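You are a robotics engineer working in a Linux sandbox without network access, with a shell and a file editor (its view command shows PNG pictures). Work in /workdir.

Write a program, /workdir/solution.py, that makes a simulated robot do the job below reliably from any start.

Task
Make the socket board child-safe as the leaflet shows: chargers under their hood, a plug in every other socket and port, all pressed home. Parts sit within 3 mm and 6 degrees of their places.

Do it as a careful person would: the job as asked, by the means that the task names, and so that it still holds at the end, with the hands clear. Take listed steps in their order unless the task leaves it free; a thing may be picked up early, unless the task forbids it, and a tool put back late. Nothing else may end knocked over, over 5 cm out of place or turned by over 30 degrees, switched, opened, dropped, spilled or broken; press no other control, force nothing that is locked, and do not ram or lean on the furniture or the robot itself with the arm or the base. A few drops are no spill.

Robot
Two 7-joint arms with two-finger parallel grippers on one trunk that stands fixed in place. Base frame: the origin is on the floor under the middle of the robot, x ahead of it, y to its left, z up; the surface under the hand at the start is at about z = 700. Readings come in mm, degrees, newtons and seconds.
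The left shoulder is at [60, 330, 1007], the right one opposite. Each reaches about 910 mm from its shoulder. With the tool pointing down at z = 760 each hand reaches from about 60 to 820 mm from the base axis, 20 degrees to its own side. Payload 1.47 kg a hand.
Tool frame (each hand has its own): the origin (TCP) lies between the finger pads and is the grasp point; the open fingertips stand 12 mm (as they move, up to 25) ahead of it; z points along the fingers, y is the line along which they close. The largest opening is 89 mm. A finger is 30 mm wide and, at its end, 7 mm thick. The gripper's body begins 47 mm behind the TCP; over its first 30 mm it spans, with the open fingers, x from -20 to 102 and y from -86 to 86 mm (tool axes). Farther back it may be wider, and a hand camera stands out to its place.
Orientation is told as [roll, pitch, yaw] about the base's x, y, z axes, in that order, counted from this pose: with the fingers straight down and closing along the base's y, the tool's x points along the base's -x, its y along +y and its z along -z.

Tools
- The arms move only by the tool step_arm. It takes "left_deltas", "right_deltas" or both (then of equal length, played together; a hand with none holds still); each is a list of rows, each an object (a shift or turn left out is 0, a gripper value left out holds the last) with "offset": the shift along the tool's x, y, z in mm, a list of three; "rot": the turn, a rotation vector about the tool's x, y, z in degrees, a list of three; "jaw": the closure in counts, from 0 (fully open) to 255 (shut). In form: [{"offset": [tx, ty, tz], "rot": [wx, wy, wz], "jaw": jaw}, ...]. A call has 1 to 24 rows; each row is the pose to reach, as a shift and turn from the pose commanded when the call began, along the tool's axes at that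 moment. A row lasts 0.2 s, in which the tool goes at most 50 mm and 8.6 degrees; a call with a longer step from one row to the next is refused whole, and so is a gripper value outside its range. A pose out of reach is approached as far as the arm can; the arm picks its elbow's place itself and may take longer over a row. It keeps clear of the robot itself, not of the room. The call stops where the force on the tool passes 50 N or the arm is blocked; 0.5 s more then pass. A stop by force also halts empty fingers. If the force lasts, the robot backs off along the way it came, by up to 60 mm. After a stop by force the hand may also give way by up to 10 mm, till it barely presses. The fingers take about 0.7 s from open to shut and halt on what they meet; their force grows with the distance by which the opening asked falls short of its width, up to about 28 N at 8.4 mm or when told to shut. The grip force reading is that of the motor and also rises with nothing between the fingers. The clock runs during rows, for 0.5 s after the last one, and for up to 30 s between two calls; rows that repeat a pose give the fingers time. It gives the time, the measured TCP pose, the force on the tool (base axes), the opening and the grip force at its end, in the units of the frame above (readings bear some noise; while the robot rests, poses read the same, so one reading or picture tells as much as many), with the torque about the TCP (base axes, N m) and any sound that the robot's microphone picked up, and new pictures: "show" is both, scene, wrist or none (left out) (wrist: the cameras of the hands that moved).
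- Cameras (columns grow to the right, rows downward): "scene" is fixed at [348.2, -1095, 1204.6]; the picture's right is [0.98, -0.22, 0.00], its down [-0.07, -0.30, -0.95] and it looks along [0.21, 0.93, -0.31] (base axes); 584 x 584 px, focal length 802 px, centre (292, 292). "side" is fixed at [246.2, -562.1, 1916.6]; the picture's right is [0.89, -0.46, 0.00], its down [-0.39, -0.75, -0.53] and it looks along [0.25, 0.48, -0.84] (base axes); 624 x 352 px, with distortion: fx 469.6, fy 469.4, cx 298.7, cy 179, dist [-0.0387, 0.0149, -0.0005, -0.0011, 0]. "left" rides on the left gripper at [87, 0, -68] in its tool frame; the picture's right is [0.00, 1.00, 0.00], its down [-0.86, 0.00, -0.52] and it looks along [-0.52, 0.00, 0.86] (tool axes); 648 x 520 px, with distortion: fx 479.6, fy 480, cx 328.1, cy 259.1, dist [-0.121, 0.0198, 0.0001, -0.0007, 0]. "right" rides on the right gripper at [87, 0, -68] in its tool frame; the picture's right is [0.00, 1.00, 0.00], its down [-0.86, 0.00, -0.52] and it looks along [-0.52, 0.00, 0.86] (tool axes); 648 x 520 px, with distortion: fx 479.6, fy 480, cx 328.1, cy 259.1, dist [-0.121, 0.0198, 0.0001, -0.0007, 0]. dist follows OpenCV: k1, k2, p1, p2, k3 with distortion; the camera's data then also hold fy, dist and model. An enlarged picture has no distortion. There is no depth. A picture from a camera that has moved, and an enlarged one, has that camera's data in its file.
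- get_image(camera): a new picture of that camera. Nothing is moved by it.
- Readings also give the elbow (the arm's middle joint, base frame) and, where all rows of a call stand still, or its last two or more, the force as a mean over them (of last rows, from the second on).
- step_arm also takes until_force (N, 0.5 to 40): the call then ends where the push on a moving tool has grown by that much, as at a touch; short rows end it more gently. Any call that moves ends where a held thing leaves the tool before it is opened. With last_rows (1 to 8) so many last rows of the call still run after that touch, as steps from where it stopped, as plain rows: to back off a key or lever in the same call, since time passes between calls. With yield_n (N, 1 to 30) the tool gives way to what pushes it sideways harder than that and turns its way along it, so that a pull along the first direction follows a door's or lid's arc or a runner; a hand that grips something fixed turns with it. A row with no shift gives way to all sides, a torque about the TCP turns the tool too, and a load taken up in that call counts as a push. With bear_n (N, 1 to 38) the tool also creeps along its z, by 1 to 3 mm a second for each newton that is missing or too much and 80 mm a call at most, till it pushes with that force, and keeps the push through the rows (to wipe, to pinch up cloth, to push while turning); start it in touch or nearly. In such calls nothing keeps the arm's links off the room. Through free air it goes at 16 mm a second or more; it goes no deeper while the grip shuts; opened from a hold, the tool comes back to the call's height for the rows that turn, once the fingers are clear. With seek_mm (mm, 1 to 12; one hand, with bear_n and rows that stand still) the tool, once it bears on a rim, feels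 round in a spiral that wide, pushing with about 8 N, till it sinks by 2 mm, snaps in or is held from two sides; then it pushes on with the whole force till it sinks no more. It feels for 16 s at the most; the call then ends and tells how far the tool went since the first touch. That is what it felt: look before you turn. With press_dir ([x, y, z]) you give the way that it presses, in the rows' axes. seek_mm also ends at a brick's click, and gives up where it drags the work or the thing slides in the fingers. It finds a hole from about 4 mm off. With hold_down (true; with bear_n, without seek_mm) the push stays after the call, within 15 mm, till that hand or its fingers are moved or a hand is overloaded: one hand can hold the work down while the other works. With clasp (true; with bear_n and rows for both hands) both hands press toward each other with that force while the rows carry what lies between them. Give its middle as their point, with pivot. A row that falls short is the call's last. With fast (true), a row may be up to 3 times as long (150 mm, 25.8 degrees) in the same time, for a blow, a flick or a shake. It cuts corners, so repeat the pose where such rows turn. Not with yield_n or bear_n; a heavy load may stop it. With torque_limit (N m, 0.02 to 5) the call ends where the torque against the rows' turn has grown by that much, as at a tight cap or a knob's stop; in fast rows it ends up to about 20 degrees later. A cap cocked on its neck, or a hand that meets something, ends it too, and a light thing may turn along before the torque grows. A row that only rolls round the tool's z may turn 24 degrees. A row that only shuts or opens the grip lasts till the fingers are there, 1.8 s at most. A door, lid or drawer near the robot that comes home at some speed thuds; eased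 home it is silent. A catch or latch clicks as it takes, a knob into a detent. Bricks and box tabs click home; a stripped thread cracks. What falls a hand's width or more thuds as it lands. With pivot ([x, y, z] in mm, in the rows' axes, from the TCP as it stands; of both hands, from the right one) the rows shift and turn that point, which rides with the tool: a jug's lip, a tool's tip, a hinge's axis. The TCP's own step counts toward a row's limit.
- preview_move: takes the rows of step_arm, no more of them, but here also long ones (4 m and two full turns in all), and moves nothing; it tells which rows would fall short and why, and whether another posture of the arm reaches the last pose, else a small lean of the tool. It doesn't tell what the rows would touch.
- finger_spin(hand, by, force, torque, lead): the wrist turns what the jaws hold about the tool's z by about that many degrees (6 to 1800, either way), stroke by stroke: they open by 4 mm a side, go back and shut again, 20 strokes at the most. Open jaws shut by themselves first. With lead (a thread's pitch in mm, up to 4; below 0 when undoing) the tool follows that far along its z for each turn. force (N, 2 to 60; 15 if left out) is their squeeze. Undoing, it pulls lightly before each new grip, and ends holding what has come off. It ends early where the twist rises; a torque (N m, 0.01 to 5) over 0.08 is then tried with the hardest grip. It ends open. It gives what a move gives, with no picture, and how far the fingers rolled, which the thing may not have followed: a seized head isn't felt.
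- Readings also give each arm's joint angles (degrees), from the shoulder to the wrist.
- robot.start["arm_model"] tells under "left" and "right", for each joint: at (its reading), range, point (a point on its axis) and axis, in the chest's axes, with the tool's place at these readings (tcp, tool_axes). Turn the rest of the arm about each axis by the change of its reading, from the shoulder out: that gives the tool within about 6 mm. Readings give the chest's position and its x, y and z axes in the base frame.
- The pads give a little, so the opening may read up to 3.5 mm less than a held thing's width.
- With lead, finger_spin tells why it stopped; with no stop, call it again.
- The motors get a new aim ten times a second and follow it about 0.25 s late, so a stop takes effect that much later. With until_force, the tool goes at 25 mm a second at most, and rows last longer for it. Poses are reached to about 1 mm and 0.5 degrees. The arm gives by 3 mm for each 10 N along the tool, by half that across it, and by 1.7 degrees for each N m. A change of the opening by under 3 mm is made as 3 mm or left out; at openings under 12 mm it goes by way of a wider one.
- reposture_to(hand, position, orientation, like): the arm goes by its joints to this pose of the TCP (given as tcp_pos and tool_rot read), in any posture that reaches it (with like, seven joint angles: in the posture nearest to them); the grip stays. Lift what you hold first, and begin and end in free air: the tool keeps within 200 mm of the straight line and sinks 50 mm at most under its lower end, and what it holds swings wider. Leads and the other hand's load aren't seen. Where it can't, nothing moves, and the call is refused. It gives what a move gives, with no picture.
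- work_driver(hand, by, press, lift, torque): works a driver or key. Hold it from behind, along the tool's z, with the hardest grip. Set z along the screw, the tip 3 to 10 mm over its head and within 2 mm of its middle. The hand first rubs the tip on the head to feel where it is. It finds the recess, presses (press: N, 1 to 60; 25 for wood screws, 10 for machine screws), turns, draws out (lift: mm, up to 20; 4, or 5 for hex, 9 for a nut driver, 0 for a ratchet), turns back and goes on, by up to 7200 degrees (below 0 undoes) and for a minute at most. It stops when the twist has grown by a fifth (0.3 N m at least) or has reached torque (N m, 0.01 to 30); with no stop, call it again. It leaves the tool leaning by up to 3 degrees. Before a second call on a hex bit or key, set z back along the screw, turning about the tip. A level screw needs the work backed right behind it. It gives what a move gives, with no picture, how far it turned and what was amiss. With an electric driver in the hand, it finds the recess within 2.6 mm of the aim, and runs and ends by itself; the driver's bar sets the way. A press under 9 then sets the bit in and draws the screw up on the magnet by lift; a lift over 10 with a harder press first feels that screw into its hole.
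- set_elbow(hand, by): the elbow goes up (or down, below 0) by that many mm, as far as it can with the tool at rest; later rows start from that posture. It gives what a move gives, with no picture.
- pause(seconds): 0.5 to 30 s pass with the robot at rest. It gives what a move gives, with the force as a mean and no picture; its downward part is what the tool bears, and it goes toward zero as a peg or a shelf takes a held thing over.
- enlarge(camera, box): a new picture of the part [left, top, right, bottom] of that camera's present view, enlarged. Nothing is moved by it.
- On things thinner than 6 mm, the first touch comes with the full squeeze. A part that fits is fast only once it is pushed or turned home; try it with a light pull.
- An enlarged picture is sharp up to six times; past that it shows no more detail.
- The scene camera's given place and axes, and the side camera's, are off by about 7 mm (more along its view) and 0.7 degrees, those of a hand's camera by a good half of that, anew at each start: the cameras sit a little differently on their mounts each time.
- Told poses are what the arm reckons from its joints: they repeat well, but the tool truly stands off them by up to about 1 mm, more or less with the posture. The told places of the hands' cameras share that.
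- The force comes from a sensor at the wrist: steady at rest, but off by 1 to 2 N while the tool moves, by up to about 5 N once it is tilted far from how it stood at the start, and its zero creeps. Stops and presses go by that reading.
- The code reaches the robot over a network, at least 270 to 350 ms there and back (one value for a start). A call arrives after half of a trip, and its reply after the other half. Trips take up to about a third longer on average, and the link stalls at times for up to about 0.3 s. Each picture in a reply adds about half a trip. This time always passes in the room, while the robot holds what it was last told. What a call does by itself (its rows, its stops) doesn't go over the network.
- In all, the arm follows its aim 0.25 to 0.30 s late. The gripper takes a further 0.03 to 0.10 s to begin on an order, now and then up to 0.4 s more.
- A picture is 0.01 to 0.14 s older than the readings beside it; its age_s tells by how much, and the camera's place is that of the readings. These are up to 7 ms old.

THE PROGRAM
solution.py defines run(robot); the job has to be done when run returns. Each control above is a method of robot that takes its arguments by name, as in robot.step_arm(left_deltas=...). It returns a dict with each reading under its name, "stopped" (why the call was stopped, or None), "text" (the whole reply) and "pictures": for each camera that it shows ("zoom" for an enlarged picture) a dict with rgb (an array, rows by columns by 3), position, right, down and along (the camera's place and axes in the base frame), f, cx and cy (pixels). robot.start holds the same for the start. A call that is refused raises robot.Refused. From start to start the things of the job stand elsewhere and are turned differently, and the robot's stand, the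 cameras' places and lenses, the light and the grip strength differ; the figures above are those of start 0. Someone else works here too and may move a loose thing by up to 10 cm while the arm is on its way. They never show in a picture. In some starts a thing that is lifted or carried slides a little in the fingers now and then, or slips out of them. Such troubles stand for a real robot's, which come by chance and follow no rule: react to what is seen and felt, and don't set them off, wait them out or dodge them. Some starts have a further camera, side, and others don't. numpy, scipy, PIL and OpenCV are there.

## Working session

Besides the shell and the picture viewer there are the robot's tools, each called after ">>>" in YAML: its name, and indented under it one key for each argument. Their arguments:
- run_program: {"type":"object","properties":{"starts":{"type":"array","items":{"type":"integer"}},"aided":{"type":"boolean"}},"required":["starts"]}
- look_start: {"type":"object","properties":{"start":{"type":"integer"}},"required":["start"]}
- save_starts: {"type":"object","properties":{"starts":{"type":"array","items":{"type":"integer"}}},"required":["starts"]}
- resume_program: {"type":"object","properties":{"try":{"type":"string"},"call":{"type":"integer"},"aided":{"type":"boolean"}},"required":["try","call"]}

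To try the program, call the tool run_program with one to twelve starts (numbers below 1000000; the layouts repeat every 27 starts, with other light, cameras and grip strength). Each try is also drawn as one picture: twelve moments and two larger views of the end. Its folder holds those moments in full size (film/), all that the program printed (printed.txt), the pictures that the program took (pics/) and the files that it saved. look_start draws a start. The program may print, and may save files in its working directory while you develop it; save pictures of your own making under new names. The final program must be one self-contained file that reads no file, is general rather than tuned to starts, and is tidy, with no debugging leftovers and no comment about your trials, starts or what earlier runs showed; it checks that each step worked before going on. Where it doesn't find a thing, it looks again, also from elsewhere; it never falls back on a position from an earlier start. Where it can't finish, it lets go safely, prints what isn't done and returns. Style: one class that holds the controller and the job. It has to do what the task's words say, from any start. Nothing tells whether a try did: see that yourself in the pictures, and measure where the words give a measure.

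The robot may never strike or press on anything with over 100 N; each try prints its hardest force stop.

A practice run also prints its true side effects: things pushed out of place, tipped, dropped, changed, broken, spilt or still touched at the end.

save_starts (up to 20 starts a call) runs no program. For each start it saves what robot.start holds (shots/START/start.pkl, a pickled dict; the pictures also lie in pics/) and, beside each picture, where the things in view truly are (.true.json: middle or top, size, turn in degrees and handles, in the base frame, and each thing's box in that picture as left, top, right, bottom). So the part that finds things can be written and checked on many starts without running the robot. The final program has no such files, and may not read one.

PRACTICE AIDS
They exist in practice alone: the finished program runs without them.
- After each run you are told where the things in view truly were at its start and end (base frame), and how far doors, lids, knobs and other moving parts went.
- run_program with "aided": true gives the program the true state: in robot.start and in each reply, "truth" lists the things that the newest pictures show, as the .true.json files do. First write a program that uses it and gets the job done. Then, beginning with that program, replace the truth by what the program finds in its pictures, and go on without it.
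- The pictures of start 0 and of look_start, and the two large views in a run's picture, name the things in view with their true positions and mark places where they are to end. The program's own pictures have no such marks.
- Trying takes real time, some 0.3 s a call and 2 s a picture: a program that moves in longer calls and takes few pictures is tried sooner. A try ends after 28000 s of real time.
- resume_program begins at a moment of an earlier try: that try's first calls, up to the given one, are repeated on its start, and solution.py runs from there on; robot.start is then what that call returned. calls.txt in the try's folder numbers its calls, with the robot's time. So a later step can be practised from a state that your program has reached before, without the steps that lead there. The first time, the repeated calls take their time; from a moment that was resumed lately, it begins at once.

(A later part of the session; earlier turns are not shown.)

```bash
cd /workdir && cat src/c_vision.py
```

```text
# ---------------------------------------------------------------- pictures

def told_frame(picture):
    """The camera's pose as the robot reckons it; its axes are right, down and along."""
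    axes = np.column_stack([picture["right"], picture["down"], picture["along"]])
    return pose(picture["position"], Rotation.from_matrix(axes).as_matrix())


def view_of(picture, told_mount, gap):
    """A picture freed of distortion, with the pose and the opening of the hand that took it."""
    rgb = picture["rgb"]
    inside = np.ones(rgb.shape[:2], np.uint8)
    lens = np.array([[picture["f"], 0, picture["cx"]], [0, picture.get("fy", picture["f"]), picture["cy"]], [0, 0, 1]])
    ideal = lens.copy()
    ideal[1, 1] = picture["f"]
    if "dist" in picture:
        ideal[:2, 2] += 20
        size = (rgb.shape[1] + 40, rgb.shape[0] + 40)
        maps = cv2.initUndistortRectifyMap(lens, np.array(picture["dist"]), None, ideal, size, cv2.CV_32FC1)
        rgb = cv2.remap(rgb, *maps, cv2.INTER_CUBIC, borderMode=cv2.BORDER_REPLICATE)
        inside = cv2.remap(inside, *maps, cv2.INTER_NEAREST)
    camera = told_frame(picture)
    return SimpleNamespace(rgb=rgb.astype(np.float32), inside=inside, f=picture["f"], centre=ideal[:2, 2], gap=gap,
                           camera=camera, tool=camera @ inverse(told_mount))


def develop(view, mount, white):
    """Gives a view its true camera pose, its colour measures and the mask of what the fingers leave clear."""
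    view.camera = view.tool @ mount
    smooth = np.log(cv2.GaussianBlur(view.rgb, (0, 0), 1.0) / np.float32(white) + 4)
    view.red, view.blue = smooth[..., 0] - smooth[..., 1], smooth[..., 2] - smooth[..., 1]
    view.light, view.pale = smooth.mean(2) - np.percentile(smooth[::4, ::4], 70), smooth.min(2)
    view.grey = np.log(cv2.GaussianBlur(view.rgb.mean(2), (0, 0), 0.6) + 4)
    view.clear = view.inside.copy()
    for low, high in finger_boxes(view.gap):
        margin = np.sign(high - low) * 0.9
        paint(view.clear, view, apply(view.tool, box_corners(low - margin, high + margin)), 0)
    return view


def project(view, points):
    """Pixels of points in the base frame."""
    local = (points - view.camera[:3, 3]) @ view.camera[:3, :3]
    return view.f * local[..., :2] / np.maximum(local[..., 2:], 1.0) + view.centre


def grain(view, points):
    """The width of a pixel at these points."""
    return np.maximum((points - view.camera[:3, 3]) @ view.camera[:3, 2], 1.0) / view.f


def rays(view, pixels):
    """Directions in the base frame through these pixels, scaled to unit depth."""
    flat = (pixels - view.centre) / view.f
    return np.concatenate([flat, np.ones_like(flat[..., :1])], -1) @ view.camera[:3, :3].T


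def on_level(view, pixels, z):
    """Where the rays through these pixels meet a level plane."""
    direction = rays(view, pixels)
    return view.camera[:3, 3] + direction * (z - view.camera[2, 3]) / np.minimum(direction[..., 2:], -0.05)


def sample(image, pixels, outside=0.0):
    """An image's values at pixels given as a list or as a table."""
    table = np.float32(pixels if pixels.ndim == 3 else pixels[None])
    if not table.size:
        return np.zeros(pixels.shape[:-1], image.dtype)
    values = cv2.remap(image, table, None, cv2.INTER_LINEAR, borderValue=outside)
    return values if pixels.ndim == 3 else values[0]


def fill_hull(canvas, pixels, value):
    hull = cv2.convexHull(np.int32(np.round(np.clip(pixels, -2e4, 2e4) * 8)))
    cv2.fillConvexPoly(canvas, hull, value, shift=3)


def paint(canvas, view, points, value):
    """Fills the outline of a convex thing."""
    fill_hull(canvas, project(view, points), value)


def paint_pieces(canvas, view, pieces, frame, value):
    for piece in pieces:
        paint(canvas, view, apply(frame, piece.points), value)


def soft(excess):
    return np.clip(0.5 + 0.5 * excess, 0.0, 1.0)


# ---------------------------------------------------------------- fitting shapes to edges

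def match_edges(view, image, frame, points, normals, shade, reach, contrast, clear):
    """Finds the edge or line near each model point, across the given direction in the picture.

    shade is 0 where the image falls outward, else the sign of a thin line. Each find is a plane through the camera.
    """
    placed = apply(frame, points)
    pixels, width = project(view, placed), grain(view, placed)
    stride = max(1.0, 0.3 / np.median(width)) if shade.any() else 1.0
    count = int(max(2.0, reach / np.median(width) / stride)) + 3
    steps = np.arange(-count, count + 1)
    across = pixels[:, None] + (stride * steps)[:, None] * normals[:, None]
    along = stride * (normals[:, ::-1] * [1, -1])[:, None]
    profile = np.mean([sample(image, across + shift * along) for shift in (-1.5, 0, 1.5)], axis=0)
    line = profile[:, 2:-2] - (profile[:, :-4] + profile[:, 4:]) / 2
    fall = (profile[:, :-4] + profile[:, 1:-3] - profile[:, 3:-1] - profile[:, 4:]) / 2
    response = np.where(shade[:, None] == 0, fall, shade[:, None] * line - 0.25 * abs(profile[:, :-4] - profile[:, 4:]))
    usable = cv2.erode(sample(clear, across), np.ones((1, 5)))[:, 2:-2] > 0
    best = 1 + np.argmax((response * usable * np.exp(-0.7 * (steps[2:-2] / count) ** 2))[:, 1:-1], axis=1)
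    before, top, after = (response[np.arange(len(best)), best + i] for i in (-1, 0, 1))
    offset = stride * (steps[2:-2][best] + np.clip(0.5 * (after - before) / np.maximum(2 * top - before - after, 1e-6),
                                                   -0.5, 0.5))
    tried = usable[:, count - 2]
    found = tried & usable[np.arange(len(best)), best] & (top > contrast) & (top >= before) & (top >= after)
    edge = (pixels + offset[:, None] * normals)[found]
    planes = unit(np.cross(rays(view, edge), rays(view, edge + along[found, 0])))
    return SimpleNamespace(view=view, points=points[found], planes=planes @ view.camera[:3, :3], tried=tried.sum(),
                           shade=shade[found], sigma=0.08 + 0.3 * width[found])


def misfit(match, frame, camera):
    """How far each model point lies from the plane of its edge."""
    return np.sum(apply(inverse(camera) @ frame, match.points) * match.planes, axis=1)


def agreement(matches, frame):
    """The share of the sought edge points that lie where this pose puts them, and their number."""
    close = sum((abs(misfit(match, frame, match.view.camera)) < 2.5 * match.sigma).sum() for match in matches)
    return close / max(sum(match.tried for match in matches), 1), close


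def nudge(vector):
    return pose(vector[:3], turn(vector[3:]))


def settle(frame, matches, reach, expected, basis, spread):
    """The pose that best fits the edges; spread is how far it may stray from the expected one in basis' axes."""
    points = np.vstack([match.points for match in matches])
    planes = np.vstack([match.planes @ match.view.camera[:3, :3].T for match in matches]) @ basis[:3, :3]
    sigma = np.concatenate([match.sigma for match in matches])
    to_basis = inverse(basis)
    for tolerance in (reach, reach / 2, reach / 4):
        error = np.concatenate([misfit(match, frame, match.view.camera) for match in matches])
        slopes = np.hstack([planes, np.radians(np.cross(apply(to_basis @ frame, points), planes))])
        tolerance = np.maximum(tolerance, 1.5 * sigma)
        weight = 0.25 / (tolerance * (1 + (error / tolerance) ** 2)) ** 2
        stray = to_basis @ frame @ inverse(expected) @ basis
        stray = np.concatenate([stray[:3, 3], rotvec_of(stray[:3, :3])])
        stiffness = 1 / np.square(spread)
        step = np.linalg.solve(slopes.T @ (weight[:, None] * slopes) + np.diag(stiffness),
                               -slopes.T @ (weight * error) - stiffness * stray)
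        frame = basis @ nudge(step) @ to_basis @ frame
    return frame


def picture_normals(view, frame, points, normals):
    """Outward directions in the picture of level model edges."""
    ahead = project(view, apply(frame, points + np.cross(UP, normals))) - project(view, apply(frame, points))
    return unit(ahead[:, ::-1] * [-1, 1])


# ---------------------------------------------------------------- the board

def from_above(view, image, level, cell=CELL):
    """An image laid onto a level plane, on the grid of the map."""
    ticks = np.stack(np.meshgrid(*(np.arange(0, span, cell) for span in MAP_SIZE)), -1) + MAP_CORNER
    return sample(image, project(view, np.dstack([ticks, np.full(ticks.shape[:2], level)])))


def best_match(view, level, images, patterns, yaws):
    """The level pose at which patterns, each a list of (outline, value), best match images of the view."""
    cell, half, best = 4.0, 60, (-np.inf,)
    images = [from_above(view, np.float32(image * view.clear), level, cell) for image in images]
    for yaw in yaws:
        score = 0.0
        for image, pattern in zip(images, patterns):
            template = np.zeros((2 * half + 1, 2 * half + 1), np.float32)
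            for outline, value in pattern:
                fill_hull(template, (outline @ about(2, yaw).T)[:, :2] / cell + half, value)
            score = score + cv2.matchTemplate(image, template, cv2.TM_CCORR)
        _, top, _, place = cv2.minMaxLoc(score)
        best = max(best, (top, yaw, place))
    return pose([*((np.array(best[2]) + half) * cell + MAP_CORNER), level], about(2, best[1])), best[0] * cell ** 2


def guess_board(view, level):
    """The board's rough pose, from its white strips on a dark base and its blue pad."""
    first, second, pad, _, base = (piece.points for piece in BOARD_PIECES[:5])
    pale = np.clip(view.pale - np.percentile(view.pale[view.clear > 0], 93) + 0.6, -0.5, 0.5)
    blue = np.clip(view.blue - view.red - 0.3, -0.3, 0.5)
    patterns = [[(base, -0.85), (first, 1), (second, 1), (pad, -0.3)], [(pad, 1)]]
    return best_match(view, level, [pale, blue], patterns, range(0, 360, 3))[0]


def match_board(view, frame, reach, clear):
    """Matches the rims of the strips and, once near, the printed outlines."""
    lines = BOARD_LINES
    eye = apply(inverse(frame), view.camera[None, :3, 3])
    turned_away = np.sum((eye - lines.points) * lines.normals, axis=1) < 0
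    chosen = np.where(lines.shade == 0, turned_away, reach < 5)
    points, shade = lines.points[chosen], lines.shade[chosen]
    normals = picture_normals(view, frame, points, lines.normals[chosen])
    match = match_edges(view, view.grey, frame, points, normals, shade, reach, np.where(shade == 0, 0.25, 0.02), clear)
    match.sigma[match.shade == 0] += 0.2
    return match


def fit_board(view, frame, spread, clear, reaches=(12, 8, 4, 2, 1, 0.6)):
    """The board's pose in one view, and the edges that tell it."""
    expected = frame
    for reach in reaches:
        match = match_board(view, frame, reach, clear)
        frame = settle(frame, [match], reach, expected, expected, spread)
    return frame, match


def calibrate(matches, board, mount):
    """The camera's true mount and the board's pose, from views of the board from several sides."""
    def residuals(change):
        frame, camera = board @ nudge(change[:6]), mount @ nudge(change[6:])
        errors = [misfit(match, frame, match.view.tool @ camera) / (match.sigma + 0.2) for match in matches]
        return np.concatenate(errors + [change[6:] / [3, 3, 3, 0.3, 0.3, 0.3]])

    change = least_squares(residuals, np.zeros(12), loss="soft_l1").x
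    return mount @ nudge(change[6:]), board @ nudge(change[:6])


def white_of(view, board):
    """The colour that the camera gives to the white strips."""
    pixels = project(view, apply(board, lattice(np.arange(-60, 150, 3), [-67, -21, 20, 68], [0])))
    colours = sample(view.rgb, pixels)[sample(view.clear, pixels) > 0]
    white = np.median(colours, axis=0)
    return white / white.mean()


# ---------------------------------------------------------------- loose parts

def likeness(view, kind):
    """How surely each pixel has the colour of this kind: over 1 is sure, under -1 surely not."""
    red, blue, light = view.red, view.blue, view.light
    if kind is THREE_PIN:
        return (red + np.minimum(blue, 0) - 0.19) / 0.12
    if kind is TWO_PIN:
        return (-red - 1.3 * abs(blue + 0.12) - 0.12) / 0.18
    if kind is PORT_PLUG:
        return (-blue - 2 * np.maximum(red - 0.26, 0) + 0.15 * np.clip(light, -1, 0) - 0.62) / 0.14
    if kind is CHARGER:
        tint = np.minimum(blue - red + 0.2, blue + 0.6 * red + 0.15)
        return np.minimum(tint / 0.13, (-light - 0.3 - 1.5 * np.maximum(blue - red - 0.35, 0)) / 0.2)
    return (blue - red - 0.22) / 0.35


def blobs(view, kind, clear, level):
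    """Rough middles of what may be parts of this kind, each with how well it is seen."""
    mask = cv2.morphologyEx(np.uint8(likeness(view, kind) > 0) & clear, cv2.MORPH_OPEN, np.ones((3, 3)))
    count, labels, stats, centres = cv2.connectedComponentsWithStats(mask)
    found = []
    for label in range(1, count):
        width = grain(view, on_level(view, centres[label], level))
        share = stats[label, cv2.CC_STAT_AREA] * width ** 2 / kind.shadow
        if not 0.3 < share < 3.5:
            continue
        blob = np.uint8(labels == label)
        whole = not (cv2.dilate(blob, np.ones((5, 5))) > clear).any()
        pixels = np.float32(np.argwhere(blob)[:, ::-1])
        stop = (cv2.TERM_CRITERIA_MAX_ITER, 20, 0)
        for centre in cv2.kmeans(pixels, max(1, int(share + 0.3)), None, stop, 2, cv2.KMEANS_PP_CENTERS)[2]:
            place = on_level(view, centre, level)
            found.append((whole - angle_between(view.camera[:3, 3] - place, UP) / 90, place))
    return found


def patch_of(view, kind, clear, middle, width):
    """A view cut down to the surroundings of one part, with pixels of this width."""
    half = int((1.25 * kind.radius + 14) / width)
    scale = grain(view, middle) / width
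    shift = half - scale * project(view, middle)

    def cut(image):
        if scale < 0.7:
            image = cv2.GaussianBlur(image, (0, 0), 0.4 / scale)
        return cv2.warpAffine(image, np.column_stack([np.eye(2) * scale, shift]), (2 * half + 1, 2 * half + 1))

    limit = 3.0 if kind is HOOD else 1.0
    like = cut(np.float32(np.clip(likeness(view, kind), -limit, limit)))
    clear = np.uint8(cut(np.float32(clear)) > 0.9)
    return SimpleNamespace(f=view.f * scale, centre=view.centre * scale + shift, camera=view.camera, tool=view.tool,
                           like=like, evidence=np.clip(like, -1, 1) * clear, light=cut(view.light), clear=clear,
                           width=width, blur=max(scale, 1.0))


def silhouette(kind, frame, patch, pieces=None):
    canvas = np.zeros(patch.clear.shape, np.uint8)
    paint_pieces(canvas, patch, kind.coloured if pieces is None else pieces, frame, 1)
    return canvas


def match_outline(kind, frame, patch, reach):
    """Matches the outline of a part against the edges of its colour."""
    points, normals = [], []
    for piece in kind.coloured:
        pixels = project(patch, apply(frame, piece.points))
        ring = cv2.convexHull(np.float32(pixels), returnPoints=False)[:, 0]
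        ring = np.append(ring, ring[0])
        sides = np.diff(pixels[ring], axis=0)
        run = np.append(0, np.cumsum(np.linalg.norm(sides, axis=1)))
        stops = np.arange(0, run[-1], 4.0)
        points.append(np.column_stack([np.interp(stops, run, values) for values in piece.points[ring].T]))
        normals.append(unit(sides[np.searchsorted(run, stops, "right") - 1, ::-1] * [1, -1]))
    points, normals = np.vstack(points), np.vstack(normals)
    beyond = project(patch, apply(frame, points))[:, None] + normals[:, None] * np.array([[2.5], [5.0]])
    outer = ~sample(silhouette(kind, frame, patch), beyond).any(1)
    return match_edges(patch, patch.like, frame, points[outer], normals[outer], np.zeros(outer.sum()), reach,
                       0.55 / patch.blur ** 0.5, patch.clear)


def fit_part(kind, frame, patches, spread, basis=None, reaches=(4, 2.5, 1.5, 0.8, 0.4)):
    """The part's pose that best fits its outlines, and the share of them that agrees."""
    expected = frame
    basis = pose(middle_of(kind, frame)) if basis is None else basis
    for reach in reaches:
        matches = [match_outline(kind, frame, patch, reach) for patch in patches]
        frame = settle(frame, matches, reach, expected, basis, spread)
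    return frame, agreement(matches, frame)[0]


def merit(kind, frame, patch):
    """How well a pose explains the part's colour, its shading and its mark, as an area."""
    eye = apply(inverse(frame), patch.camera[None, :3, 3])
    faces = np.zeros(patch.clear.shape, np.uint8)
    layers = sorted(kind.coloured, key=lambda piece: piece.frame[2, 3] * np.sign(eye[0, 2]))
    for number, piece in enumerate(layers):
        corners = box_corners(-piece.half, piece.half)
        for axis, side in enumerate(apply(inverse(piece.frame), eye)[0]):
            if abs(side) > piece.half[axis]:
                face = corners[corners[:, axis] * side > 0]
                paint(faces, patch, apply(frame @ piece.frame, face), 2 + 3 * number + axis)
        if kind.mark is not None and piece is kind.pieces[1] and eye[0, 2] > 0:
            paint(faces, patch, apply(frame, kind.mark), 1)
    whole = silhouette(kind, frame, patch) > 0
    body = silhouette(kind, frame, patch, [piece for piece in kind.coloured if not piece.pin]) > 0
    gain = np.where(body, patch.evidence, np.maximum(patch.evidence, -0.3))[whole].sum()
    gain -= 3 * patch.evidence[faces == 1].sum() + (patch.clear[faces == 1]).sum() * 0.0
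    lit = whole & (patch.evidence > 0.5) & (faces > 1)
    if lit.sum() > 20:
        labels, light = faces[lit], patch.light[lit] - patch.light[lit].mean()
        explained = np.sum(np.bincount(labels, light) ** 2 / np.maximum(np.bincount(labels), 1))
        gain += 0.15 * lit.sum() * explained / (np.sum(light ** 2) + 1e-3 * lit.sum())
    return gain * patch.width ** 2


def meeting_point(origins, directions, guess):
    """The point nearest to some rays; along a single ray, the one nearest to the guess."""
    across = np.eye(3) - directions[:, :, None] * directions[:, None, :]
    return np.linalg.solve(across.sum(0) + 1e-3 * np.eye(3), np.einsum("nij,nj->i", across, origins) + 1e-3 * guess)


def candidates(kind, patches, guess):
    """Resting poses at all yaws, each shifted to where it covers most of the colour; the best come first."""
    origins = np.array([patch.camera[:3, 3] for patch in patches])
    margin = int(13 / patches[0].width)
    found = []
    for way, yaw in itertools.product(kind.ways, range(0, 360, 15)):
        frame = placed(kind, about(2, yaw) @ way.rotation, guess)
        gain, directions = 0.0, []
        for patch in patches:
            template = np.float32(silhouette(kind, frame, patch)[margin:-margin, margin:-margin])
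            _, top, _, place = cv2.minMaxLoc(cv2.matchTemplate(patch.evidence, template, cv2.TM_CCORR))
            gain += top
            directions.append(unit(rays(patch, project(patch, guess) + place - margin)))
        found.append((gain, placed(kind, frame[:3, :3], meeting_point(origins, np.array(directions), guess))))
    return [frame for _, frame in sorted(found, key=lambda entry: -entry[0])]


def locate(kind, views, clears, guess, tries):
    """The pose of a loose part near a guess of its middle, with the share of its outline that agrees."""
    coarse = [patch_of(view, kind, clear, guess, kind.radius / 24) for view, clear in zip(views, clears)]
    starts = []
    for frame in candidates(kind, coarse, guess):
        if len(starts) < tries and all(turn_between(kind, frame, other) > 24 for other in starts):
            starts.append(frame)
    middle = middle_of(kind, starts[0])
    fine = [patch_of(view, kind, clear, middle, kind.radius / 110) for view, clear in zip(views, clears)]
    fits = [fit_part(kind, frame, fine, [8, 8, 8, 6, 6, 15]) for frame in starts]
    if kind.mark is not None:
        best = max(fits, key=lambda fit: fit[1])[0]
        fits += [fit_part(kind, best @ pose(rotation=about(2, yaw)), fine, [8, 8, 8, 6, 6, 15]) for yaw in (90, 180, 270)]
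    return max(fits, key=lambda fit: sum(merit(kind, fit[0], patch) for patch in fine))
```

```bash
cd /workdir && cat src/d_map.py src/e_plan.py
```

```text
# ---------------------------------------------------------------- the map of heights

def cells_of(points):
    return (points[..., :2] - MAP_CORNER) / CELL


def disc(radius):
    size = 2 * int(round(radius / CELL)) + 1
    return cv2.getStructuringElement(cv2.MORPH_ELLIPSE, (size, size))


def heights_at(heights, points):
    cells = np.clip(cells_of(points) + 0.5, 0, np.array(heights.shape[::-1]) - 1).astype(np.intp)
    return heights[cells[..., 1], cells[..., 0]]


def stamp(heights, points):
    """Raises the map to the top of a convex thing."""
    cells = cells_of(points)
    low, high = np.maximum(cells.min(0).astype(int) - 1, 0), np.maximum(cells.max(0).astype(int) + 3, 0)
    window = heights[low[1]:high[1], low[0]:high[0]]
    if window.size:
        top = np.zeros_like(window)
        fill_hull(top, cells - low, float(points[:, 2].max()))
        np.maximum(window, top, out=window)


def find_leaflet(views, level):
    """The pose of the leaflet's foot line: pale paper beyond it, wood before and beside it."""
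    half = LEAFLET_WIDTH / 2
    pattern = [(box_corners([-14, -half - 24, 0], [20, half + 24, 0]), -1.0),
               (box_corners([0, -half, 0], [20, half, 0]), 1.0)]
    found = []
    for view in views:
        paper = np.clip(np.minimum((view.blue - view.red + 0.25) / 0.15, (view.light + 0.5) / 0.2), -1, 1)
        beyond = on_level(view, np.dstack(np.meshgrid(*map(np.arange, paper.shape[::-1]))), level)[..., 0] > 750
        found.append(best_match(view, level, [paper * beyond], [pattern], range(-15, 16)))
    return max(found, key=lambda match: match[1])[0]


def leaflet_points(leaflet, start=0.0, end=1.0):
    """Corners of the wedge under a part of the leaflet's slope, with what stands behind it."""
    half, (run, _, rise) = LEAFLET_WIDTH / 2 + 4, LEAFLET_SLOPE
    profile = np.array([[start * run - 4, 0, start * rise], [end * run - 4, 0, end * rise], [run + 40, 0, 0]])
    return apply(leaflet, np.vstack([profile + [0, side, 0] for side in (-half, half)]))


def map_ground(views, clears, level, leaflet):
    """Heights of what stays put: the table, the mat at this level, the racks and the leaflet."""
    wood = groove = False
    for view, clear in zip(views, clears):
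        brown = np.uint8((view.blue - view.red < -0.33) & (view.blue < -0.2) & (view.blue > -0.75)) & clear
        size = int(32 / grain(view, on_level(view, view.centre, level))) | 1
        flanks = np.where(cv2.erode(brown, np.ones((3, 3))), view.light, np.float32(-3))
        sunk = cv2.morphologyEx(flanks, cv2.MORPH_CLOSE, np.ones((size, size))) - view.light
        wood |= from_above(view, brown, level) > 0
        groove |= from_above(view, np.uint8((sunk > 0.5) & (view.light < -0.8)) & brown, level + RACK_HEIGHT) > 0
    wood = cv2.morphologyEx(np.uint8(wood), cv2.MORPH_OPEN, disc(12))
    count, labels, stats, _ = cv2.connectedComponentsWithStats(wood)
    large = 1 + np.flatnonzero(stats[1:, cv2.CC_STAT_AREA] > (150 / CELL) ** 2)
    mat = np.zeros_like(wood)
    fill_hull(mat, cv2.boxPoints(cv2.minAreaRect(np.argwhere(np.isin(labels, large))[:, ::-1])), 1)
    heights = np.float32(level - MAT_HEIGHT * (1 - mat))
    groove = cv2.morphologyEx(np.uint8(groove) & cv2.erode(mat, disc(10)), cv2.MORPH_OPEN, np.ones((2, 5)))
    groove = cv2.morphologyEx(groove, cv2.MORPH_CLOSE, np.ones((1, int(50 / CELL))))
    groove = cv2.morphologyEx(groove, cv2.MORPH_OPEN, np.ones((1, int(70 / CELL))))
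    heights[cv2.dilate(groove, np.ones((int(2 * RAIL_WIDTH / CELL) + 1, 5))) > 0] = level + RACK_HEIGHT
    for start in np.arange(0, 1, 0.04):
        stamp(heights, leaflet_points(leaflet, start, start + 0.04))
    rows = np.flatnonzero(mat.any(1))
    beside = np.maximum(rows[0] - np.arange(len(mat)), np.arange(len(mat)) - rows[-1])[:, None] * CELL
    return np.maximum(heights, np.float32(np.select([beside > 240, beside > 160], [level + 280, level + 40]))), mat


def margins_of(heights):
    """The map widened a little for the fingers and more for the rest of the hand."""
    return SimpleNamespace(bare=heights, near=cv2.dilate(heights, disc(2)), far=cv2.dilate(heights, disc(9)))


def headroom(heights, frames, points):
    """The least height of these points over the map, at each pose."""
    placed = apply(frames, points)
    return (placed[..., 2] - heights_at(heights, placed)).min(-1)


def near_mat(mat, place):
    """Whether a place is on the mat, just beside it or on the table before it."""
    left, top, width, height = cv2.boundingRect(mat)
    x, y = cells_of(place)
    return left - 280 / CELL < x < left + width and top - 170 / CELL < y < top + height + 170 / CELL


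def rough_pose(kind, views, clears, place, ground):
    """A first pose of a part seen from high above, and how well its colour fills that outline and stops there."""
    reach = place + lattice([-12, 12], [-12, 12], [0])
    seeing = [(view, clear) for view, clear in zip(views, clears) if sample(clear, project(view, reach)).all()]
    seeing = sorted(seeing, key=lambda pair: np.linalg.norm(pair[0].camera[:3, 3] - place))[:3]
    if not seeing:
        return placed(kind, np.eye(3), place), 0.0
    patches = [patch_of(view, kind, clear, place, kind.radius / 20) for view, clear in seeing]
    frame = candidates(kind, patches, place)[0]
    frame, _ = fit_part(kind, frame, patches, [8, 8, 5, 2, 2, 15], reaches=(4, 2))
    inside = [silhouette(kind, frame, patch) for patch in patches]
    ring = [cv2.dilate(mask, np.ones((9, 9))) > cv2.dilate(mask, np.ones((3, 3))) for mask in inside]
    contrast = [(patch.evidence[mask > 0].mean() - patch.evidence[outer].mean()) / 2
                for patch, mask, outer in zip(patches, inside, ring) if mask.any() and outer.any()]
    return frame, np.mean(contrast) if contrast else 0.0


# ---------------------------------------------------------------- grasps and plans

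SPARE_GAP, APPROACH, REGRASP_COST, MOST_PITCH = 9.0, 36.0, 4.0, 46.0


def grasps_on(kind, index, axis, firm):
    """Tool poses in the part's frame that pinch one piece, with their widths and costs."""
    piece = kind.pieces[index]
    centre, width = piece.frame[:3, 3], 2 * piece.half[axis]
    outlines = [apply(other.frame, box_edges(-other.half, other.half, 2.0)) - centre for other in kind.pieces]
    wider = [points for points in outlines if abs(points[:, axis]).max() > width / 2 + 0.3]
    flat = np.maximum(piece.half - [piece.round, piece.round, piece.edge], 0.5) * (np.arange(3) != axis)
    face = lattice(*(np.linspace(-half, half, 13 if half else 1) for half in flat))
    tip = tip_reach(width)
    for sign, angle in itertools.product((1, -1), np.arange(0, 360, 7.5)):
        closing = sign * np.eye(3)[axis]
        ahead = about(axis, angle) @ np.eye(3)[(axis + 1) % 3]
        rotation = np.column_stack([np.cross(closing, ahead), closing, ahead])
        on_face, blocking = face @ rotation, np.vstack(wider + [np.zeros((0, 3))]) @ rotation
        nearest = (np.vstack(outlines) @ ahead).min()
        for aside in (0, -6, 6, -12, 12):
            in_way = blocking[abs(blocking[:, 0] - aside) < FINGER_HALF + 1.5, 2]
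            deepest = min(in_way.min(initial=np.inf) - 1.6, on_face[:, 2].max() + 2, nearest + 32)
            for lead in deepest - np.array([0, 3, 7, 12]):
                touched = (abs(on_face[:, 0] - aside) < FINGER_HALF - 1) & (on_face[:, 2] < lead - 1)
                if touched.sum() < 8:
                    continue
                contact, bite = face[touched].mean(0) + centre, lead - on_face[touched, 2].min()
                span = np.sqrt(face[touched].var(0).sum())
                if span < 2.2 or bite < 4:
                    continue
                cost = (3.2 / span) ** 2 + (4 / bite) ** 2 + abs(aside) / 15 + (0.0 if firm else 0.7)
                cost += (np.linalg.norm(contact - kind.middle) / 14 / span) ** 2
                pitch = angle_between(ahead, -UP)
                press = (pitch / 24) ** 2 + (np.linalg.norm(contact[:2]) / 5) ** 2
                yield (pose(centre + rotation @ [aside, 0, lead - tip], rotation), contact, width, cost,
                       press if firm and pitch < MOST_PITCH else np.inf)


@lru_cache(maxsize=None)
def grasps_of(name):
    kind = next(kind for kind in LEAFLET_ORDER if kind.name == name)
    columns = zip(*(grasp for grip in kind.grips for grasp in grasps_on(kind, *grip)))
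    return SimpleNamespace(**dict(zip(("tool", "contact", "width", "cost", "press"), map(np.array, columns))))


def backed(tools, distance):
    return tools @ pose([0, 0, -distance])


def room_cost(margins, tools, widths, spare=SPARE_GAP):
    """How tight it is for the hand to come to these poses and to shut or open there; infinite if it can't."""
    cost = np.full(len(tools), np.inf)
    for width in np.unique(widths):
        gap = min(width + spare, FULL_GAP)
        tips = np.vstack([finger_points(width), finger_points(gap)])
        chosen = np.flatnonzero((widths == width) & (tools[:, 2, 2] < -0.3))
        chosen = chosen[headroom(margins.near, tools[chosen], tips) > 0.6]
        body = np.minimum(headroom(margins.far, tools[chosen], body_points(gap)),
                          headroom(margins.far, backed(tools[chosen], APPROACH), body_points(gap)))
        way_in = np.min([headroom(margins.near, backed(tools[chosen], share * APPROACH), tips)
                         for share in (0.0, 0.5, 1.0)], axis=0)
        cost[chosen] = np.where((body > 5) & (way_in > 0.6), 5 / np.maximum(body, 5) + 1 / np.maximum(way_in, 1), np.inf)
    return cost


def reach_cost(arm, tools):
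    """A quick measure of how hard these tool poses are for an arm; infinite if they are out of reach."""
    span = stretch(arm, tools)
    homeward = (arm.shoulder - tools[..., :3, 3]) * [1, 1, 0]
    from_limit = angle_between(tools[..., :3, 0] * [1, 1, 0], homeward)
    tilt = angle_between(tools[..., :3, 2], -UP)
    across = np.maximum(-np.sign(arm.shoulder[1]) * tools[..., 1, 3], 0)
    cost = (np.maximum(span - EASY_STRETCH, 0) / 12 + (tilt / 55) ** 2 + (across / 180) ** 2
            + (np.maximum(45 - from_limit, 0) / 15) ** 2)
    return np.where((span < FULL_STRETCH - 1) & (span > 230) & (from_limit > 18) & (across < 270), cost, np.inf)


def within_reach(arm, tool, lift):
    """Whether the arm has a good posture at this pose and on the way to it."""
    postures = (posture(arm, way) for way in (tool, backed(tool, APPROACH), shifted(tool, UP * lift)))
    return all(found is not None and found.cost < 7 for found in postures)


def stations(kind, frame, margins, mat, level):
    """Poses in which a part could be set down on free spots of the mat, by way of resting."""
    free = np.uint8(mat & (margins.bare < level + 1))
    room = cv2.distanceTransform(free, cv2.DIST_L2, 3) * CELL
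    grid = lattice(np.arange(450, 830, 20), np.arange(-560, 561, 20), [level])
    home = middle_of(kind, frame) * [1, 1, 0] + UP * level
    worth = (np.minimum(heights_at(room, grid), kind.radius + 60) - 0.1 * abs(grid[:, 0] - 620)
             - 0.05 * np.linalg.norm(grid - home, axis=1))
    spots = [home] if heights_at(room, home) > 0.6 * kind.radius else []
    for spot in grid[np.argsort(-worth)]:
        if len(spots) < 6 and heights_at(room, spot) > 0.6 * kind.radius + 14 and all(
                np.linalg.norm(spot - other) > 100 for other in spots):
            spots.append(spot)
    outline = np.vstack([apply(piece.frame, box_edges(-piece.half, piece.half, 10.0)) for piece in kind.pieces])
    safe = cv2.erode(free, disc(10))
    for way in kind.ways:
        if way.rock > 9:
            frames = np.array([placed(kind, about(2, yaw) @ way.rotation, spot + UP * (way.depth + 0.5))
                               for spot in spots for yaw in range(0, 360, 30)]).reshape(-1, 4, 4)
            frames = frames[heights_at(safe, apply(frames, outline)).all(-1)]
            if len(frames):
                yield frames


def plan(arms, kind, frame, seats, margins, mat, level, barred):
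    """The next carry that brings a part into a seat, or to a rest from which a new grasp leads on; or None.

    seats maps their numbers to their poses. A skewed grasp turns the part about the vertical as the fingers shut.
    """
    grasps = grasps_of(kind.name)

    def hold_costs(frames, room):
        cost = np.full((len(frames), len(arms), len(room)), np.inf, np.float32)
        chosen = np.flatnonzero(np.isfinite(room))
        for i, arm in enumerate(arms.values()):
            cost[:, i, chosen] = reach_cost(arm, frames[:, None] @ grasps.tool[chosen]) + room[chosen]
        return cost

    def room_at(end):
        return room_cost(margins, end @ grasps.tool, grasps.width)

    def skewed(skew):
        return placed(kind, about(2, skew) @ frame[:3, :3], middle_of(kind, frame))

    def pick_costs(skew):
        room = room_cost(margins, skewed(skew) @ grasps.tool, grasps.width, SPARE_GAP + 0.5 * abs(skew))
        return hold_costs(skewed(skew)[None], room + grasps.cost + (2 + abs(skew) / 10 if skew else 0))[0]

    def choose(picks, skews, ends, costs, known):
        for _ in range(150):
            values = np.where(np.arange(len(ends)) < len(numbers), 0, np.inf).astype(np.float32)
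            for _ in range(3 * (len(ends) > len(numbers))):
                onward = (costs + values[:, None, None]).min(0) + np.float32(grasps.cost + REGRASP_COST)
                values[len(numbers):] = (costs[len(numbers):] + onward).min((1, 2))
            total = costs + values[:, None, None] + picks.min(0)
            end, side, grasp = np.unravel_index(np.argmin(total), total.shape)
            if not np.isfinite(total[end, side, grasp]):
                return None
            hand, skew = list(arms)[side], np.argmin(picks[:, side, grasp])
            tool = grasps.tool[grasp]
            alike = angle_between(grasps.tool[:, None, :3, :3].transpose(0, 1, 3, 2), tool[:3, :3].T).max((1, 2)) < 1
            if end not in known:
                known.add(end)
                costs[end] = hold_costs(ends[end][None], room_at(ends[end]))[0]
            elif not within_reach(arms[hand], skewed(skews[skew]) @ tool, 40) or any(
                    angle_between(tool[:3, 2], other[:3, 2]) < 10 and angle_between(tool[:3, 1], other[:3, 1]) < 10
                    for other in barred):
                picks[skew, side, alike] = np.inf
            elif not within_reach(arms[hand], ends[end] @ tool, 40):
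                costs[end, side, alike] = np.inf
            else:
                return SimpleNamespace(hand=hand, grasp=tool, contact=grasps.contact[grasp], width=grasps.width[grasp],
                                       skew=skews[skew], end=ends[end], seat=numbers[end] if end < len(numbers) else None,
                                       cost=total[end, side, grasp])
        return None

    numbers = [number for number in seats for _ in kind.twins]
    ends = np.array([seat @ twin for seat in seats.values() for twin in kind.twins])
    costs = np.concatenate([hold_costs(end[None], room_at(end) + grasps.press) for end in ends])
    direct = choose(pick_costs(0)[None], [0], ends, costs, set(range(len(ends))))
    if direct is not None and direct.cost < 8:
        return direct
    flat = margins_of(np.full((8, 8), level, np.float32))
    for frames in stations(kind, frame, margins, mat, level):
        ends = np.concatenate([ends, frames])
        costs = np.concatenate([costs, hold_costs(frames, room_cost(flat, frames[0] @ grasps.tool, grasps.width))])
    skews = [0, -10, 10, -20, 20, -30, 30]
    return choose(np.array([pick_costs(skew) for skew in skews]), skews, ends, costs, set(range(len(numbers)))) or direct


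# ---------------------------------------------------------------- viewpoints and paths

def camera_poses(mount, target, distance, slants):
    """Tool poses from which the camera has the target a little above its middle, from all round."""
    slant, bearing, roll = lattice(slants, range(0, 360, 30), range(0, 360, 30)).T
    sight = about(2, bearing) @ about(1, 180 - slant)
    cameras = pose(target - distance * sight[:, :, 2], sight @ about(2, roll) @ about(0, -7))
    return cameras @ inverse(mount)


def viewpoint(arm, tool, mount, target, distance, radius, margins, seen_from):
    """The handiest pose for a slanting look at a target from a new side, or None."""
    tools = camera_poses(mount, target, distance, (14, 26, 36, 46))
    sights = unit((tools @ mount)[:, :3, 3] - target)
    cost = reach_cost(arm, tools) + (np.maximum(34 - angle_between(sights, UP), 0) / 12) ** 2
    cost += np.linalg.norm(tools[:, :3, 3] - tool[:3, 3], axis=1) / 400 + angle_between(tools[:, :3, 0], tool[:3, 0]) / 150
    for sight in seen_from:
        cost += (np.maximum(50 - angle_between(sights, sight), 0) / 9) ** 2
    line = target + sights[:, None] * np.linspace(radius, distance, 30)[:, None]
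    cost += 3 * (line[..., 2] - 0.6 * radius < heights_at(margins.far, line)).any(1)
    outline = np.vstack([finger_points(FULL_GAP), body_points(FULL_GAP)])
    cost[headroom(margins.far, tools, outline) < 25] = np.inf
    for i in np.argsort(cost)[:40]:
        found = posture(arm, tools[i]) if np.isfinite(cost[i]) else None
        if found is not None and found.cost < 4:
            return tools[i]
    return None


def spin_of(arm, tool, joints):
    """A tool's lean and spin, the spin counted in the turn of the wrist that these joint angles have."""
    lean, spin = lean_and_spin(tool[:3, :3])
    reach = tool[:3, 3] - arm.shoulder
    rough = np.degrees(np.arctan2(reach[1], reach[0])) + 180 - joints[6] * arm.signs[6]
    return lean, rough + wrap(spin - rough)


def sweep(arm, start, start_joints, end, end_joints):
    """Poses from one tool pose to another that do not cross the wrist's limit."""
    (lean0, spin0), (lean1, spin1) = spin_of(arm, start, start_joints), spin_of(arm, end, end_joints)
    share = np.linspace(0, 1, 61)
    return pose(start[:3, 3] + np.outer(share, end[:3, 3] - start[:3, 3]),
                tool_rotation(lean0 + np.outer(share, lean1 - lean0), spin0 + share * (spin1 - spin0)))


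def over_obstacles(path, outline, heights):
    """A path raised, and if need be bent toward the robot, so that the outline stays over the map."""
    options = []
    for pull in (0, 70, 140, 220):
        bent = shifted(path, np.outer(np.sin(np.linspace(0, np.pi, len(path))), [-pull, 0, 0]))
        need = maximum_filter1d(np.maximum(-headroom(heights, bent, outline), 0), 5)
        lift = np.minimum(np.maximum.accumulate(need), np.maximum.accumulate(need[::-1])[::-1])
        options.append((lift.max() + 0.3 * pull, shifted(bent, np.outer(lift, UP))))
    return min(options, key=lambda option: option[0])[1]


def in_rows(path, step=44.0):
    """Evenly spaced poses along a path, after its first, no farther apart than a row may go."""
    rotations = Rotation.from_matrix(path[:, :3, :3])
    turns = np.degrees((rotations[:-1].inv() * rotations[1:]).magnitude())
    effort = np.maximum(np.linalg.norm(np.diff(path[:, :3, 3], axis=0), axis=1) / step, turns / 7.8) + 1e-6
    effort = np.append(0, np.cumsum(effort))
    stops = np.linspace(0, effort[-1], int(effort[-1]) + 2)[1:]
    return pose(np.column_stack([np.interp(stops, effort, values) for values in path[:, :3, 3].T]),
                Slerp(effort, rotations)(stops).as_matrix())
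```

```bash
cd /workdir && cat src/f_job.py
```

```text
# ---------------------------------------------------------------- the job

HANDS = ("left", "right")
SIDE = {"left": 1.0, "right": -1.0}
SURVEYS = [[(690, 480), (690, 260), (690, 50)], [(560, 420), (760, 380), (740, 120), (500, 100)]]
HOVER, ARM_GIVE = 5.0, 0.55


class SocketBoardJob:
    """Drives both arms and does the job. A step that did not work raises RuntimeError and is tried anew."""

    def __init__(self, robot):
        self.robot = robot
        self.reading = robot.start
        self.lens = {hand: robot.start["pictures"][hand] for hand in HANDS}
        self.arms = {hand: arm_of(robot.start, hand) for hand in HANDS}
        self.told_mount = {hand: inverse(self.tool(hand)) @ told_frame(self.lens[hand]) for hand in HANDS}
        self.mount = dict(self.told_mount)
        self.white = {hand: np.ones(3) for hand in HANDS}
        self.active = None
        self.level = TABLE_LEVEL + MAT_HEIGHT
        self.ground = np.full((MAP_SIZE[::-1] / CELL).astype(int), self.level + 60, np.float32)
        self.ground[:, int((840 - MAP_CORNER[0]) / CELL):] = self.level + LEAFLET_SLOPE[2]
        self.board = self.leaflet = self.mat = self.held = None
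        self.loose = []
        self.seated = {kind.name: {} for kind in LEAFLET_ORDER}

    # ------------------------------------------------------------ readings and moves

    def tool(self, hand):
        rotation = Rotation.from_euler("xyz", self.reading[f"{hand}_tool_rot"], degrees=True).as_matrix()
        return pose(self.reading[f"{hand}_tcp_pos"], rotation @ FINGERS_DOWN)

    def joints(self, hand):
        return np.array(self.reading[f"{hand}_joint angles"])

    def gap(self, hand):
        return self.reading[f"{hand}_finger_gap"]

    def force(self, hand):
        return np.array(self.reading[f"{hand}_wrist_force"])

    def play(self, hand, poses, gap=None, **options):
        """Takes the tool through poses that lie at most one row apart; false if it was stopped."""
        origin = self.tool(hand)
        for first in range(0, len(poses), 24):
            chunk = poses[first:first + 24]
            rows = [{"offset": step[:3, 3].tolist(), "rot": rotvec_of(step[:3, :3]).tolist()}
                    for step in inverse(origin) @ chunk]
            if gap is not None:
                rows[0]["jaw"] = int(round(255 * (1 - min(gap / FULL_GAP, 1))))
            self.reading = self.robot.step_arm(**{f"{hand}_deltas": rows}, **options)
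            origin = chunk[-1]
            if self.reading["stopped"]:
                return False
        return True

    def glide(self, hand, target, step=44.0, **options):
        """Goes straight to a pose nearby."""
        return self.play(hand, in_rows(np.array([self.tool(hand), target]), step), **options)

    def set_gap(self, hand, gap):
        self.play(hand, self.tool(hand)[None], gap)

    def reposture(self, hand, target):
        found = posture(self.arms[hand], target)
        if found is None:
            raise RuntimeError("the pose is out of reach")
        angles = Rotation.from_matrix(target[:3, :3] @ FINGERS_DOWN).as_euler("xyz", degrees=True)
        self.reading = self.robot.reposture_to(hand=hand, position=target[:3, 3].tolist(),
                                               orientation=angles.tolist(), like=found.joints.tolist())

    def travel(self, hand, target, gap=None):
        """Goes to a pose over whatever stands in the way, and no higher."""
        self.activate(hand)
        arm = self.arms[hand]
        goal = posture(arm, target)
        if goal is None:
            raise RuntimeError("the pose is out of reach")
        widest = float(np.ceil(max(self.gap(hand), gap or 0)))
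        outline = [finger_points(widest), body_points(widest)]
        if self.held is not None:
            outline.append(apply(self.held.frame, self.held.kind.points[::4]))
        heights = cv2.dilate(np.maximum(self.heights(), self.level + BOARD_HEIGHT + 8), disc(22)) + 16
        for attempt in range(3):
            start = self.tool(hand)
            path = over_obstacles(sweep(arm, start, self.joints(hand), target, goal.joints), np.vstack(outline), heights)
            legs = [np.array([start, path[0]]), path, np.array([path[-1], target])]
            rows = np.concatenate([in_rows(leg) for leg in legs if len(leg) > 2 or apart(*leg)[0] > 1])
            if not self.play(hand, rows, gap):
                raise RuntimeError(f"the move was stopped: {self.reading['stopped']}")
            distance, angle = apart(self.tool(hand), target)
            if distance < 5 and angle < 2.5:
                return
            if attempt == 1:
                self.glide(hand, shifted(self.tool(hand), [-60, 0, 170]))
                self.reposture(hand, pose([520, 250 * SIDE[hand], self.level + 250], tool_rotation(np.zeros(3), 180)))
        raise RuntimeError("the arm does not get to the pose")

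    def rest_pose(self, hand):
        return pose([400, 520 * SIDE[hand], TABLE_LEVEL + 400], tool_rotation(np.zeros(3), 180))

    def activate(self, hand):
        """Lets one arm work at a time: the other goes to rest at its side."""
        if self.active not in (None, hand):
            self.travel(self.active, self.rest_pose(self.active))
        self.active = hand

    def unfold(self):
        """Raises both hands and brings the arms into a plain posture."""
        for hand in HANDS:
            tool = self.tool(hand)
            self.glide(hand, shifted(tool, UP * max(self.rest_pose(hand)[2, 3] - tool[2, 3], 0)))
            self.reposture(hand, self.rest_pose(hand))

    # ------------------------------------------------------------ looking

    def look(self, hand, points=None):
        """A view from a hand's camera: whole, or enlarged round these points."""
        lens, mount = self.lens[hand], self.mount[hand]
        if points is None:
            picture = self.robot.get_image(camera=hand)["pictures"][hand]
        else:
            size = np.array(lens["rgb"].shape[1::-1])
            pixels = project(SimpleNamespace(camera=self.tool(hand) @ mount, f=lens["f"],
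                                             centre=np.array([lens["cx"], lens["cy"]])), points)
            low, high = np.clip(pixels.min(0), 0, size), np.clip(pixels.max(0), 0, size)
            half = size / 2 * np.clip(((high - low) / size).max(), 1 / 6, 0.99)
            centre = np.clip((low + high) / 2, half, size - half)
            box = np.concatenate([centre - half, centre + half]).astype(int).tolist()
            picture = self.robot.enlarge(camera=hand, box=box)["pictures"]["zoom"]
        return develop(view_of(picture, self.told_mount[hand], self.gap(hand)), mount, self.white[hand])

    def look_at(self, hand, kind, frame, margin):
        grown = kind.points[::3] + margin * unit(kind.points[::3] - kind.middle)
        return self.look(hand, apply(frame, grown))

    def look_from_above(self, hand, x, y):
        camera = pose([x - 15, y, self.level + 555], about(2, -90) @ about(0, 182))
        self.travel(hand, camera @ inverse(self.mount[hand]), FULL_GAP)
        return self.look(hand)

    def go_to_see(self, hands, target, distance, radius, seen_from, but=None):
        """Brings a camera to look at a target from a side that is not among those given, and adds that side."""
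        margins = margins_of(self.heights(but))
        for hand, scale in itertools.product(hands, (1.0, 1.35)):
            tool = viewpoint(self.arms[hand], self.tool(hand), self.mount[hand], target, scale * distance, radius,
                             margins, seen_from)
            if tool is not None:
                self.travel(hand, tool)
                seen_from.append(unit((tool @ self.mount[hand])[:3, 3] - target))
                return hand
        raise RuntimeError("there is no place to look from")

    def hands_for(self, place):
        """Both hands, the handier one for this place first."""
        return sorted(HANDS, key=lambda hand: -SIDE[hand] * place[1] - 80 * (hand == self.active))

    def things(self, but=None):
        """The kind and the pose of each part that is on the board or lies about."""
        on_board = [(kind, self.board @ frame) for kind in LEAFLET_ORDER for frame in self.seated[kind.name].values()]
        return on_board + [(item.kind, item.frame) for item in self.loose if item is not but]

    def heights(self, but=None):
        heights = self.ground.copy()
        for piece in BOARD_PIECES if self.board is not None else ():
            stamp(heights, apply(self.board, piece.points))
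        for kind, frame in self.things(but):
            for piece in kind.pieces:
                stamp(heights, apply(frame, piece.points))
        return heights

    def clear_for(self, view, kind, but=None):
        """The part of a view in which only the part that is sought can have its colour."""
        clear = view.clear.copy()
        paint(clear, view, leaflet_points(self.leaflet), 0)
        if kind in (THREE_PIN, HOOD):
            piece = BOARD_PIECES[3 if kind is THREE_PIN else 2]
            paint(clear, view, apply(self.board, piece.points + np.sign(piece.points - piece.frame[:3, 3])), 0)
        for other, frame in self.things(but):
            if other is kind:
                paint_pieces(clear, view, kind.pieces, frame, 0)
        return clear

    # ------------------------------------------------------------ finding the board and the parts

    def clear_on_board(self, view):
        clear = view.clear.copy()
        for kind, frame in self.things() + ([(self.held.kind, view.tool @ self.held.frame)] if self.held else []):
            paint_pieces(clear, view, kind.pieces, frame, 0)
        return cv2.erode(clear, np.ones((5, 5)))

    def track_board(self, view, spread=(6, 6, 1.5, 0.3, 0.3, 2), least=40):
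        """Updates the board's pose from a view; gives the edges that tell it, or None if it isn't where it was."""
        for reaches in ((2.5, 1.2, 0.6), (12, 8, 4, 2, 1, 0.6)):
            frame, match = fit_board(view, self.board, spread, self.clear_on_board(view), reaches)
            share, count = agreement([match], frame)
            if share > 0.6 and count > least:
                self.board = frame
                return match
        return None

    def spot_board(self, view):
        """Looks for the board anywhere in a view from above."""
        before = self.board
        self.board = guess_board(view, self.level + BOARD_HEIGHT)
        match = self.track_board(view, (20, 20, 5, 1, 1, 5), 120)
        if match is None:
            self.board = before
        return match

    def find_board(self, hands):
        for hand, (x, y) in itertools.product(hands, ((620, 40), (520, 120), (700, 180), (560, -120))):
            match = self.spot_board(self.look_from_above(hand, x, y * SIDE[hand]))
            if match is not None:
                return match
        raise RuntimeError("the board is not to be seen")

    def calibrate_camera(self, hand, overview):
        """Finds how this hand's camera truly sits, from views of the board."""
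        matches, seen_from = [self.spot_board(overview) or self.find_board([hand])], []
        self.white[hand] = white_of(matches[0].view, self.board)
        for _ in range(7):
            self.go_to_see([hand], self.board[:3, 3], 310, 30, seen_from)
            match = self.track_board(self.look(hand), (20, 20, 5, 1, 1, 5), 120)
            matches = matches + [match] if match else [self.find_board([hand])]
            if len(matches) == 5:
                self.mount[hand], self.board = calibrate(matches, self.board, self.mount[hand])
                return
        raise RuntimeError("the camera could not be calibrated")

    def first_survey(self):
        """Calibrates both cameras, maps what stays put and lists the parts."""
        views = []
        for hand in HANDS:
            own = [self.look_from_above(hand, x, y * SIDE[hand]) for x, y in SURVEYS[0]]
            self.calibrate_camera(hand, own[-1])
            views += [develop(view, self.mount[hand], self.white[hand]) for view in own]
        self.level = self.board[2, 3] - BOARD_HEIGHT
        self.leaflet = find_leaflet([views[2], views[5]], self.level)
        clears = [view.clear.copy() for view in views]
        for view, clear in zip(views, clears):
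            paint_pieces(clear, view, BOARD_PIECES, self.board, 0)
            paint(clear, view, leaflet_points(self.leaflet), 0)
        self.ground, self.mat = map_ground(views, clears, self.level, self.leaflet)
        self.list_parts(views)

    def survey(self, places):
        """Looks over the whole top anew."""
        views = []
        for hand in self.hands_for(np.zeros(3)):
            views += [self.look_from_above(hand, x, y * SIDE[hand]) for x, y in places]
            self.track_board(views[-1], least=120) or self.find_board([hand])
        self.list_parts(views)

    def list_parts(self, views):
        """Replaces the list of loose parts by those that the views show, as many as seats are free."""
        self.loose = []
        for kind in (THREE_PIN, TWO_PIN, PORT_PLUG, HOOD, CHARGER):
            clears = [self.clear_for(view, kind) for view in views]
            taken = [(middle_of(other, frame), other.radius) for other, frame in self.things()]
            found = []
            for _, place in sorted((blob for view, clear in zip(views, clears)
                                    for blob in blobs(view, kind, clear, self.level + 25)), key=lambda blob: -blob[0]):
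                if near_mat(self.mat, place) and all(np.linalg.norm((place - other)[:2]) > 0.9 * radius
                                                     for other, radius in taken):
                    taken.append((place, kind.radius))
                    found.append(rough_pose(kind, views, clears, place, self.ground))
            found = sorted((entry for entry in found if entry[1] > 0.45), key=lambda entry: -entry[1])
            self.loose += [SimpleNamespace(kind=kind, frame=frame, setbacks=0, barred=[])
                           for frame, _ in found[:len(self.free_seats(kind))]]

    def free_seats(self, kind):
        return {number: self.board @ seat for number, seat in enumerate(kind.seats)
                if number not in self.seated[kind.name]}

    def inspect(self, item):
        """Measures how a loose part lies, from two sides or more."""
        kind, views, seen_from = item.kind, [], []
        guess = middle_of(kind, item.frame)
        for _ in range(4):
            hand = self.go_to_see(self.hands_for(guess), guess, 190 + 2 * kind.radius, kind.radius, seen_from, item)
            views.append(self.look(hand, guess + (kind.radius + 8) * np.vstack([np.eye(3), -np.eye(3)]) * 1.15))
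            if len(views) > 1:
                clears = [self.clear_for(view, kind, item) for view in views]
                frame, share = locate(kind, views, clears, guess, 10)
                if share > 0.55:
                    item.frame = frame
                    return
        raise RuntimeError(f"the {kind.name} is not where it was")
```

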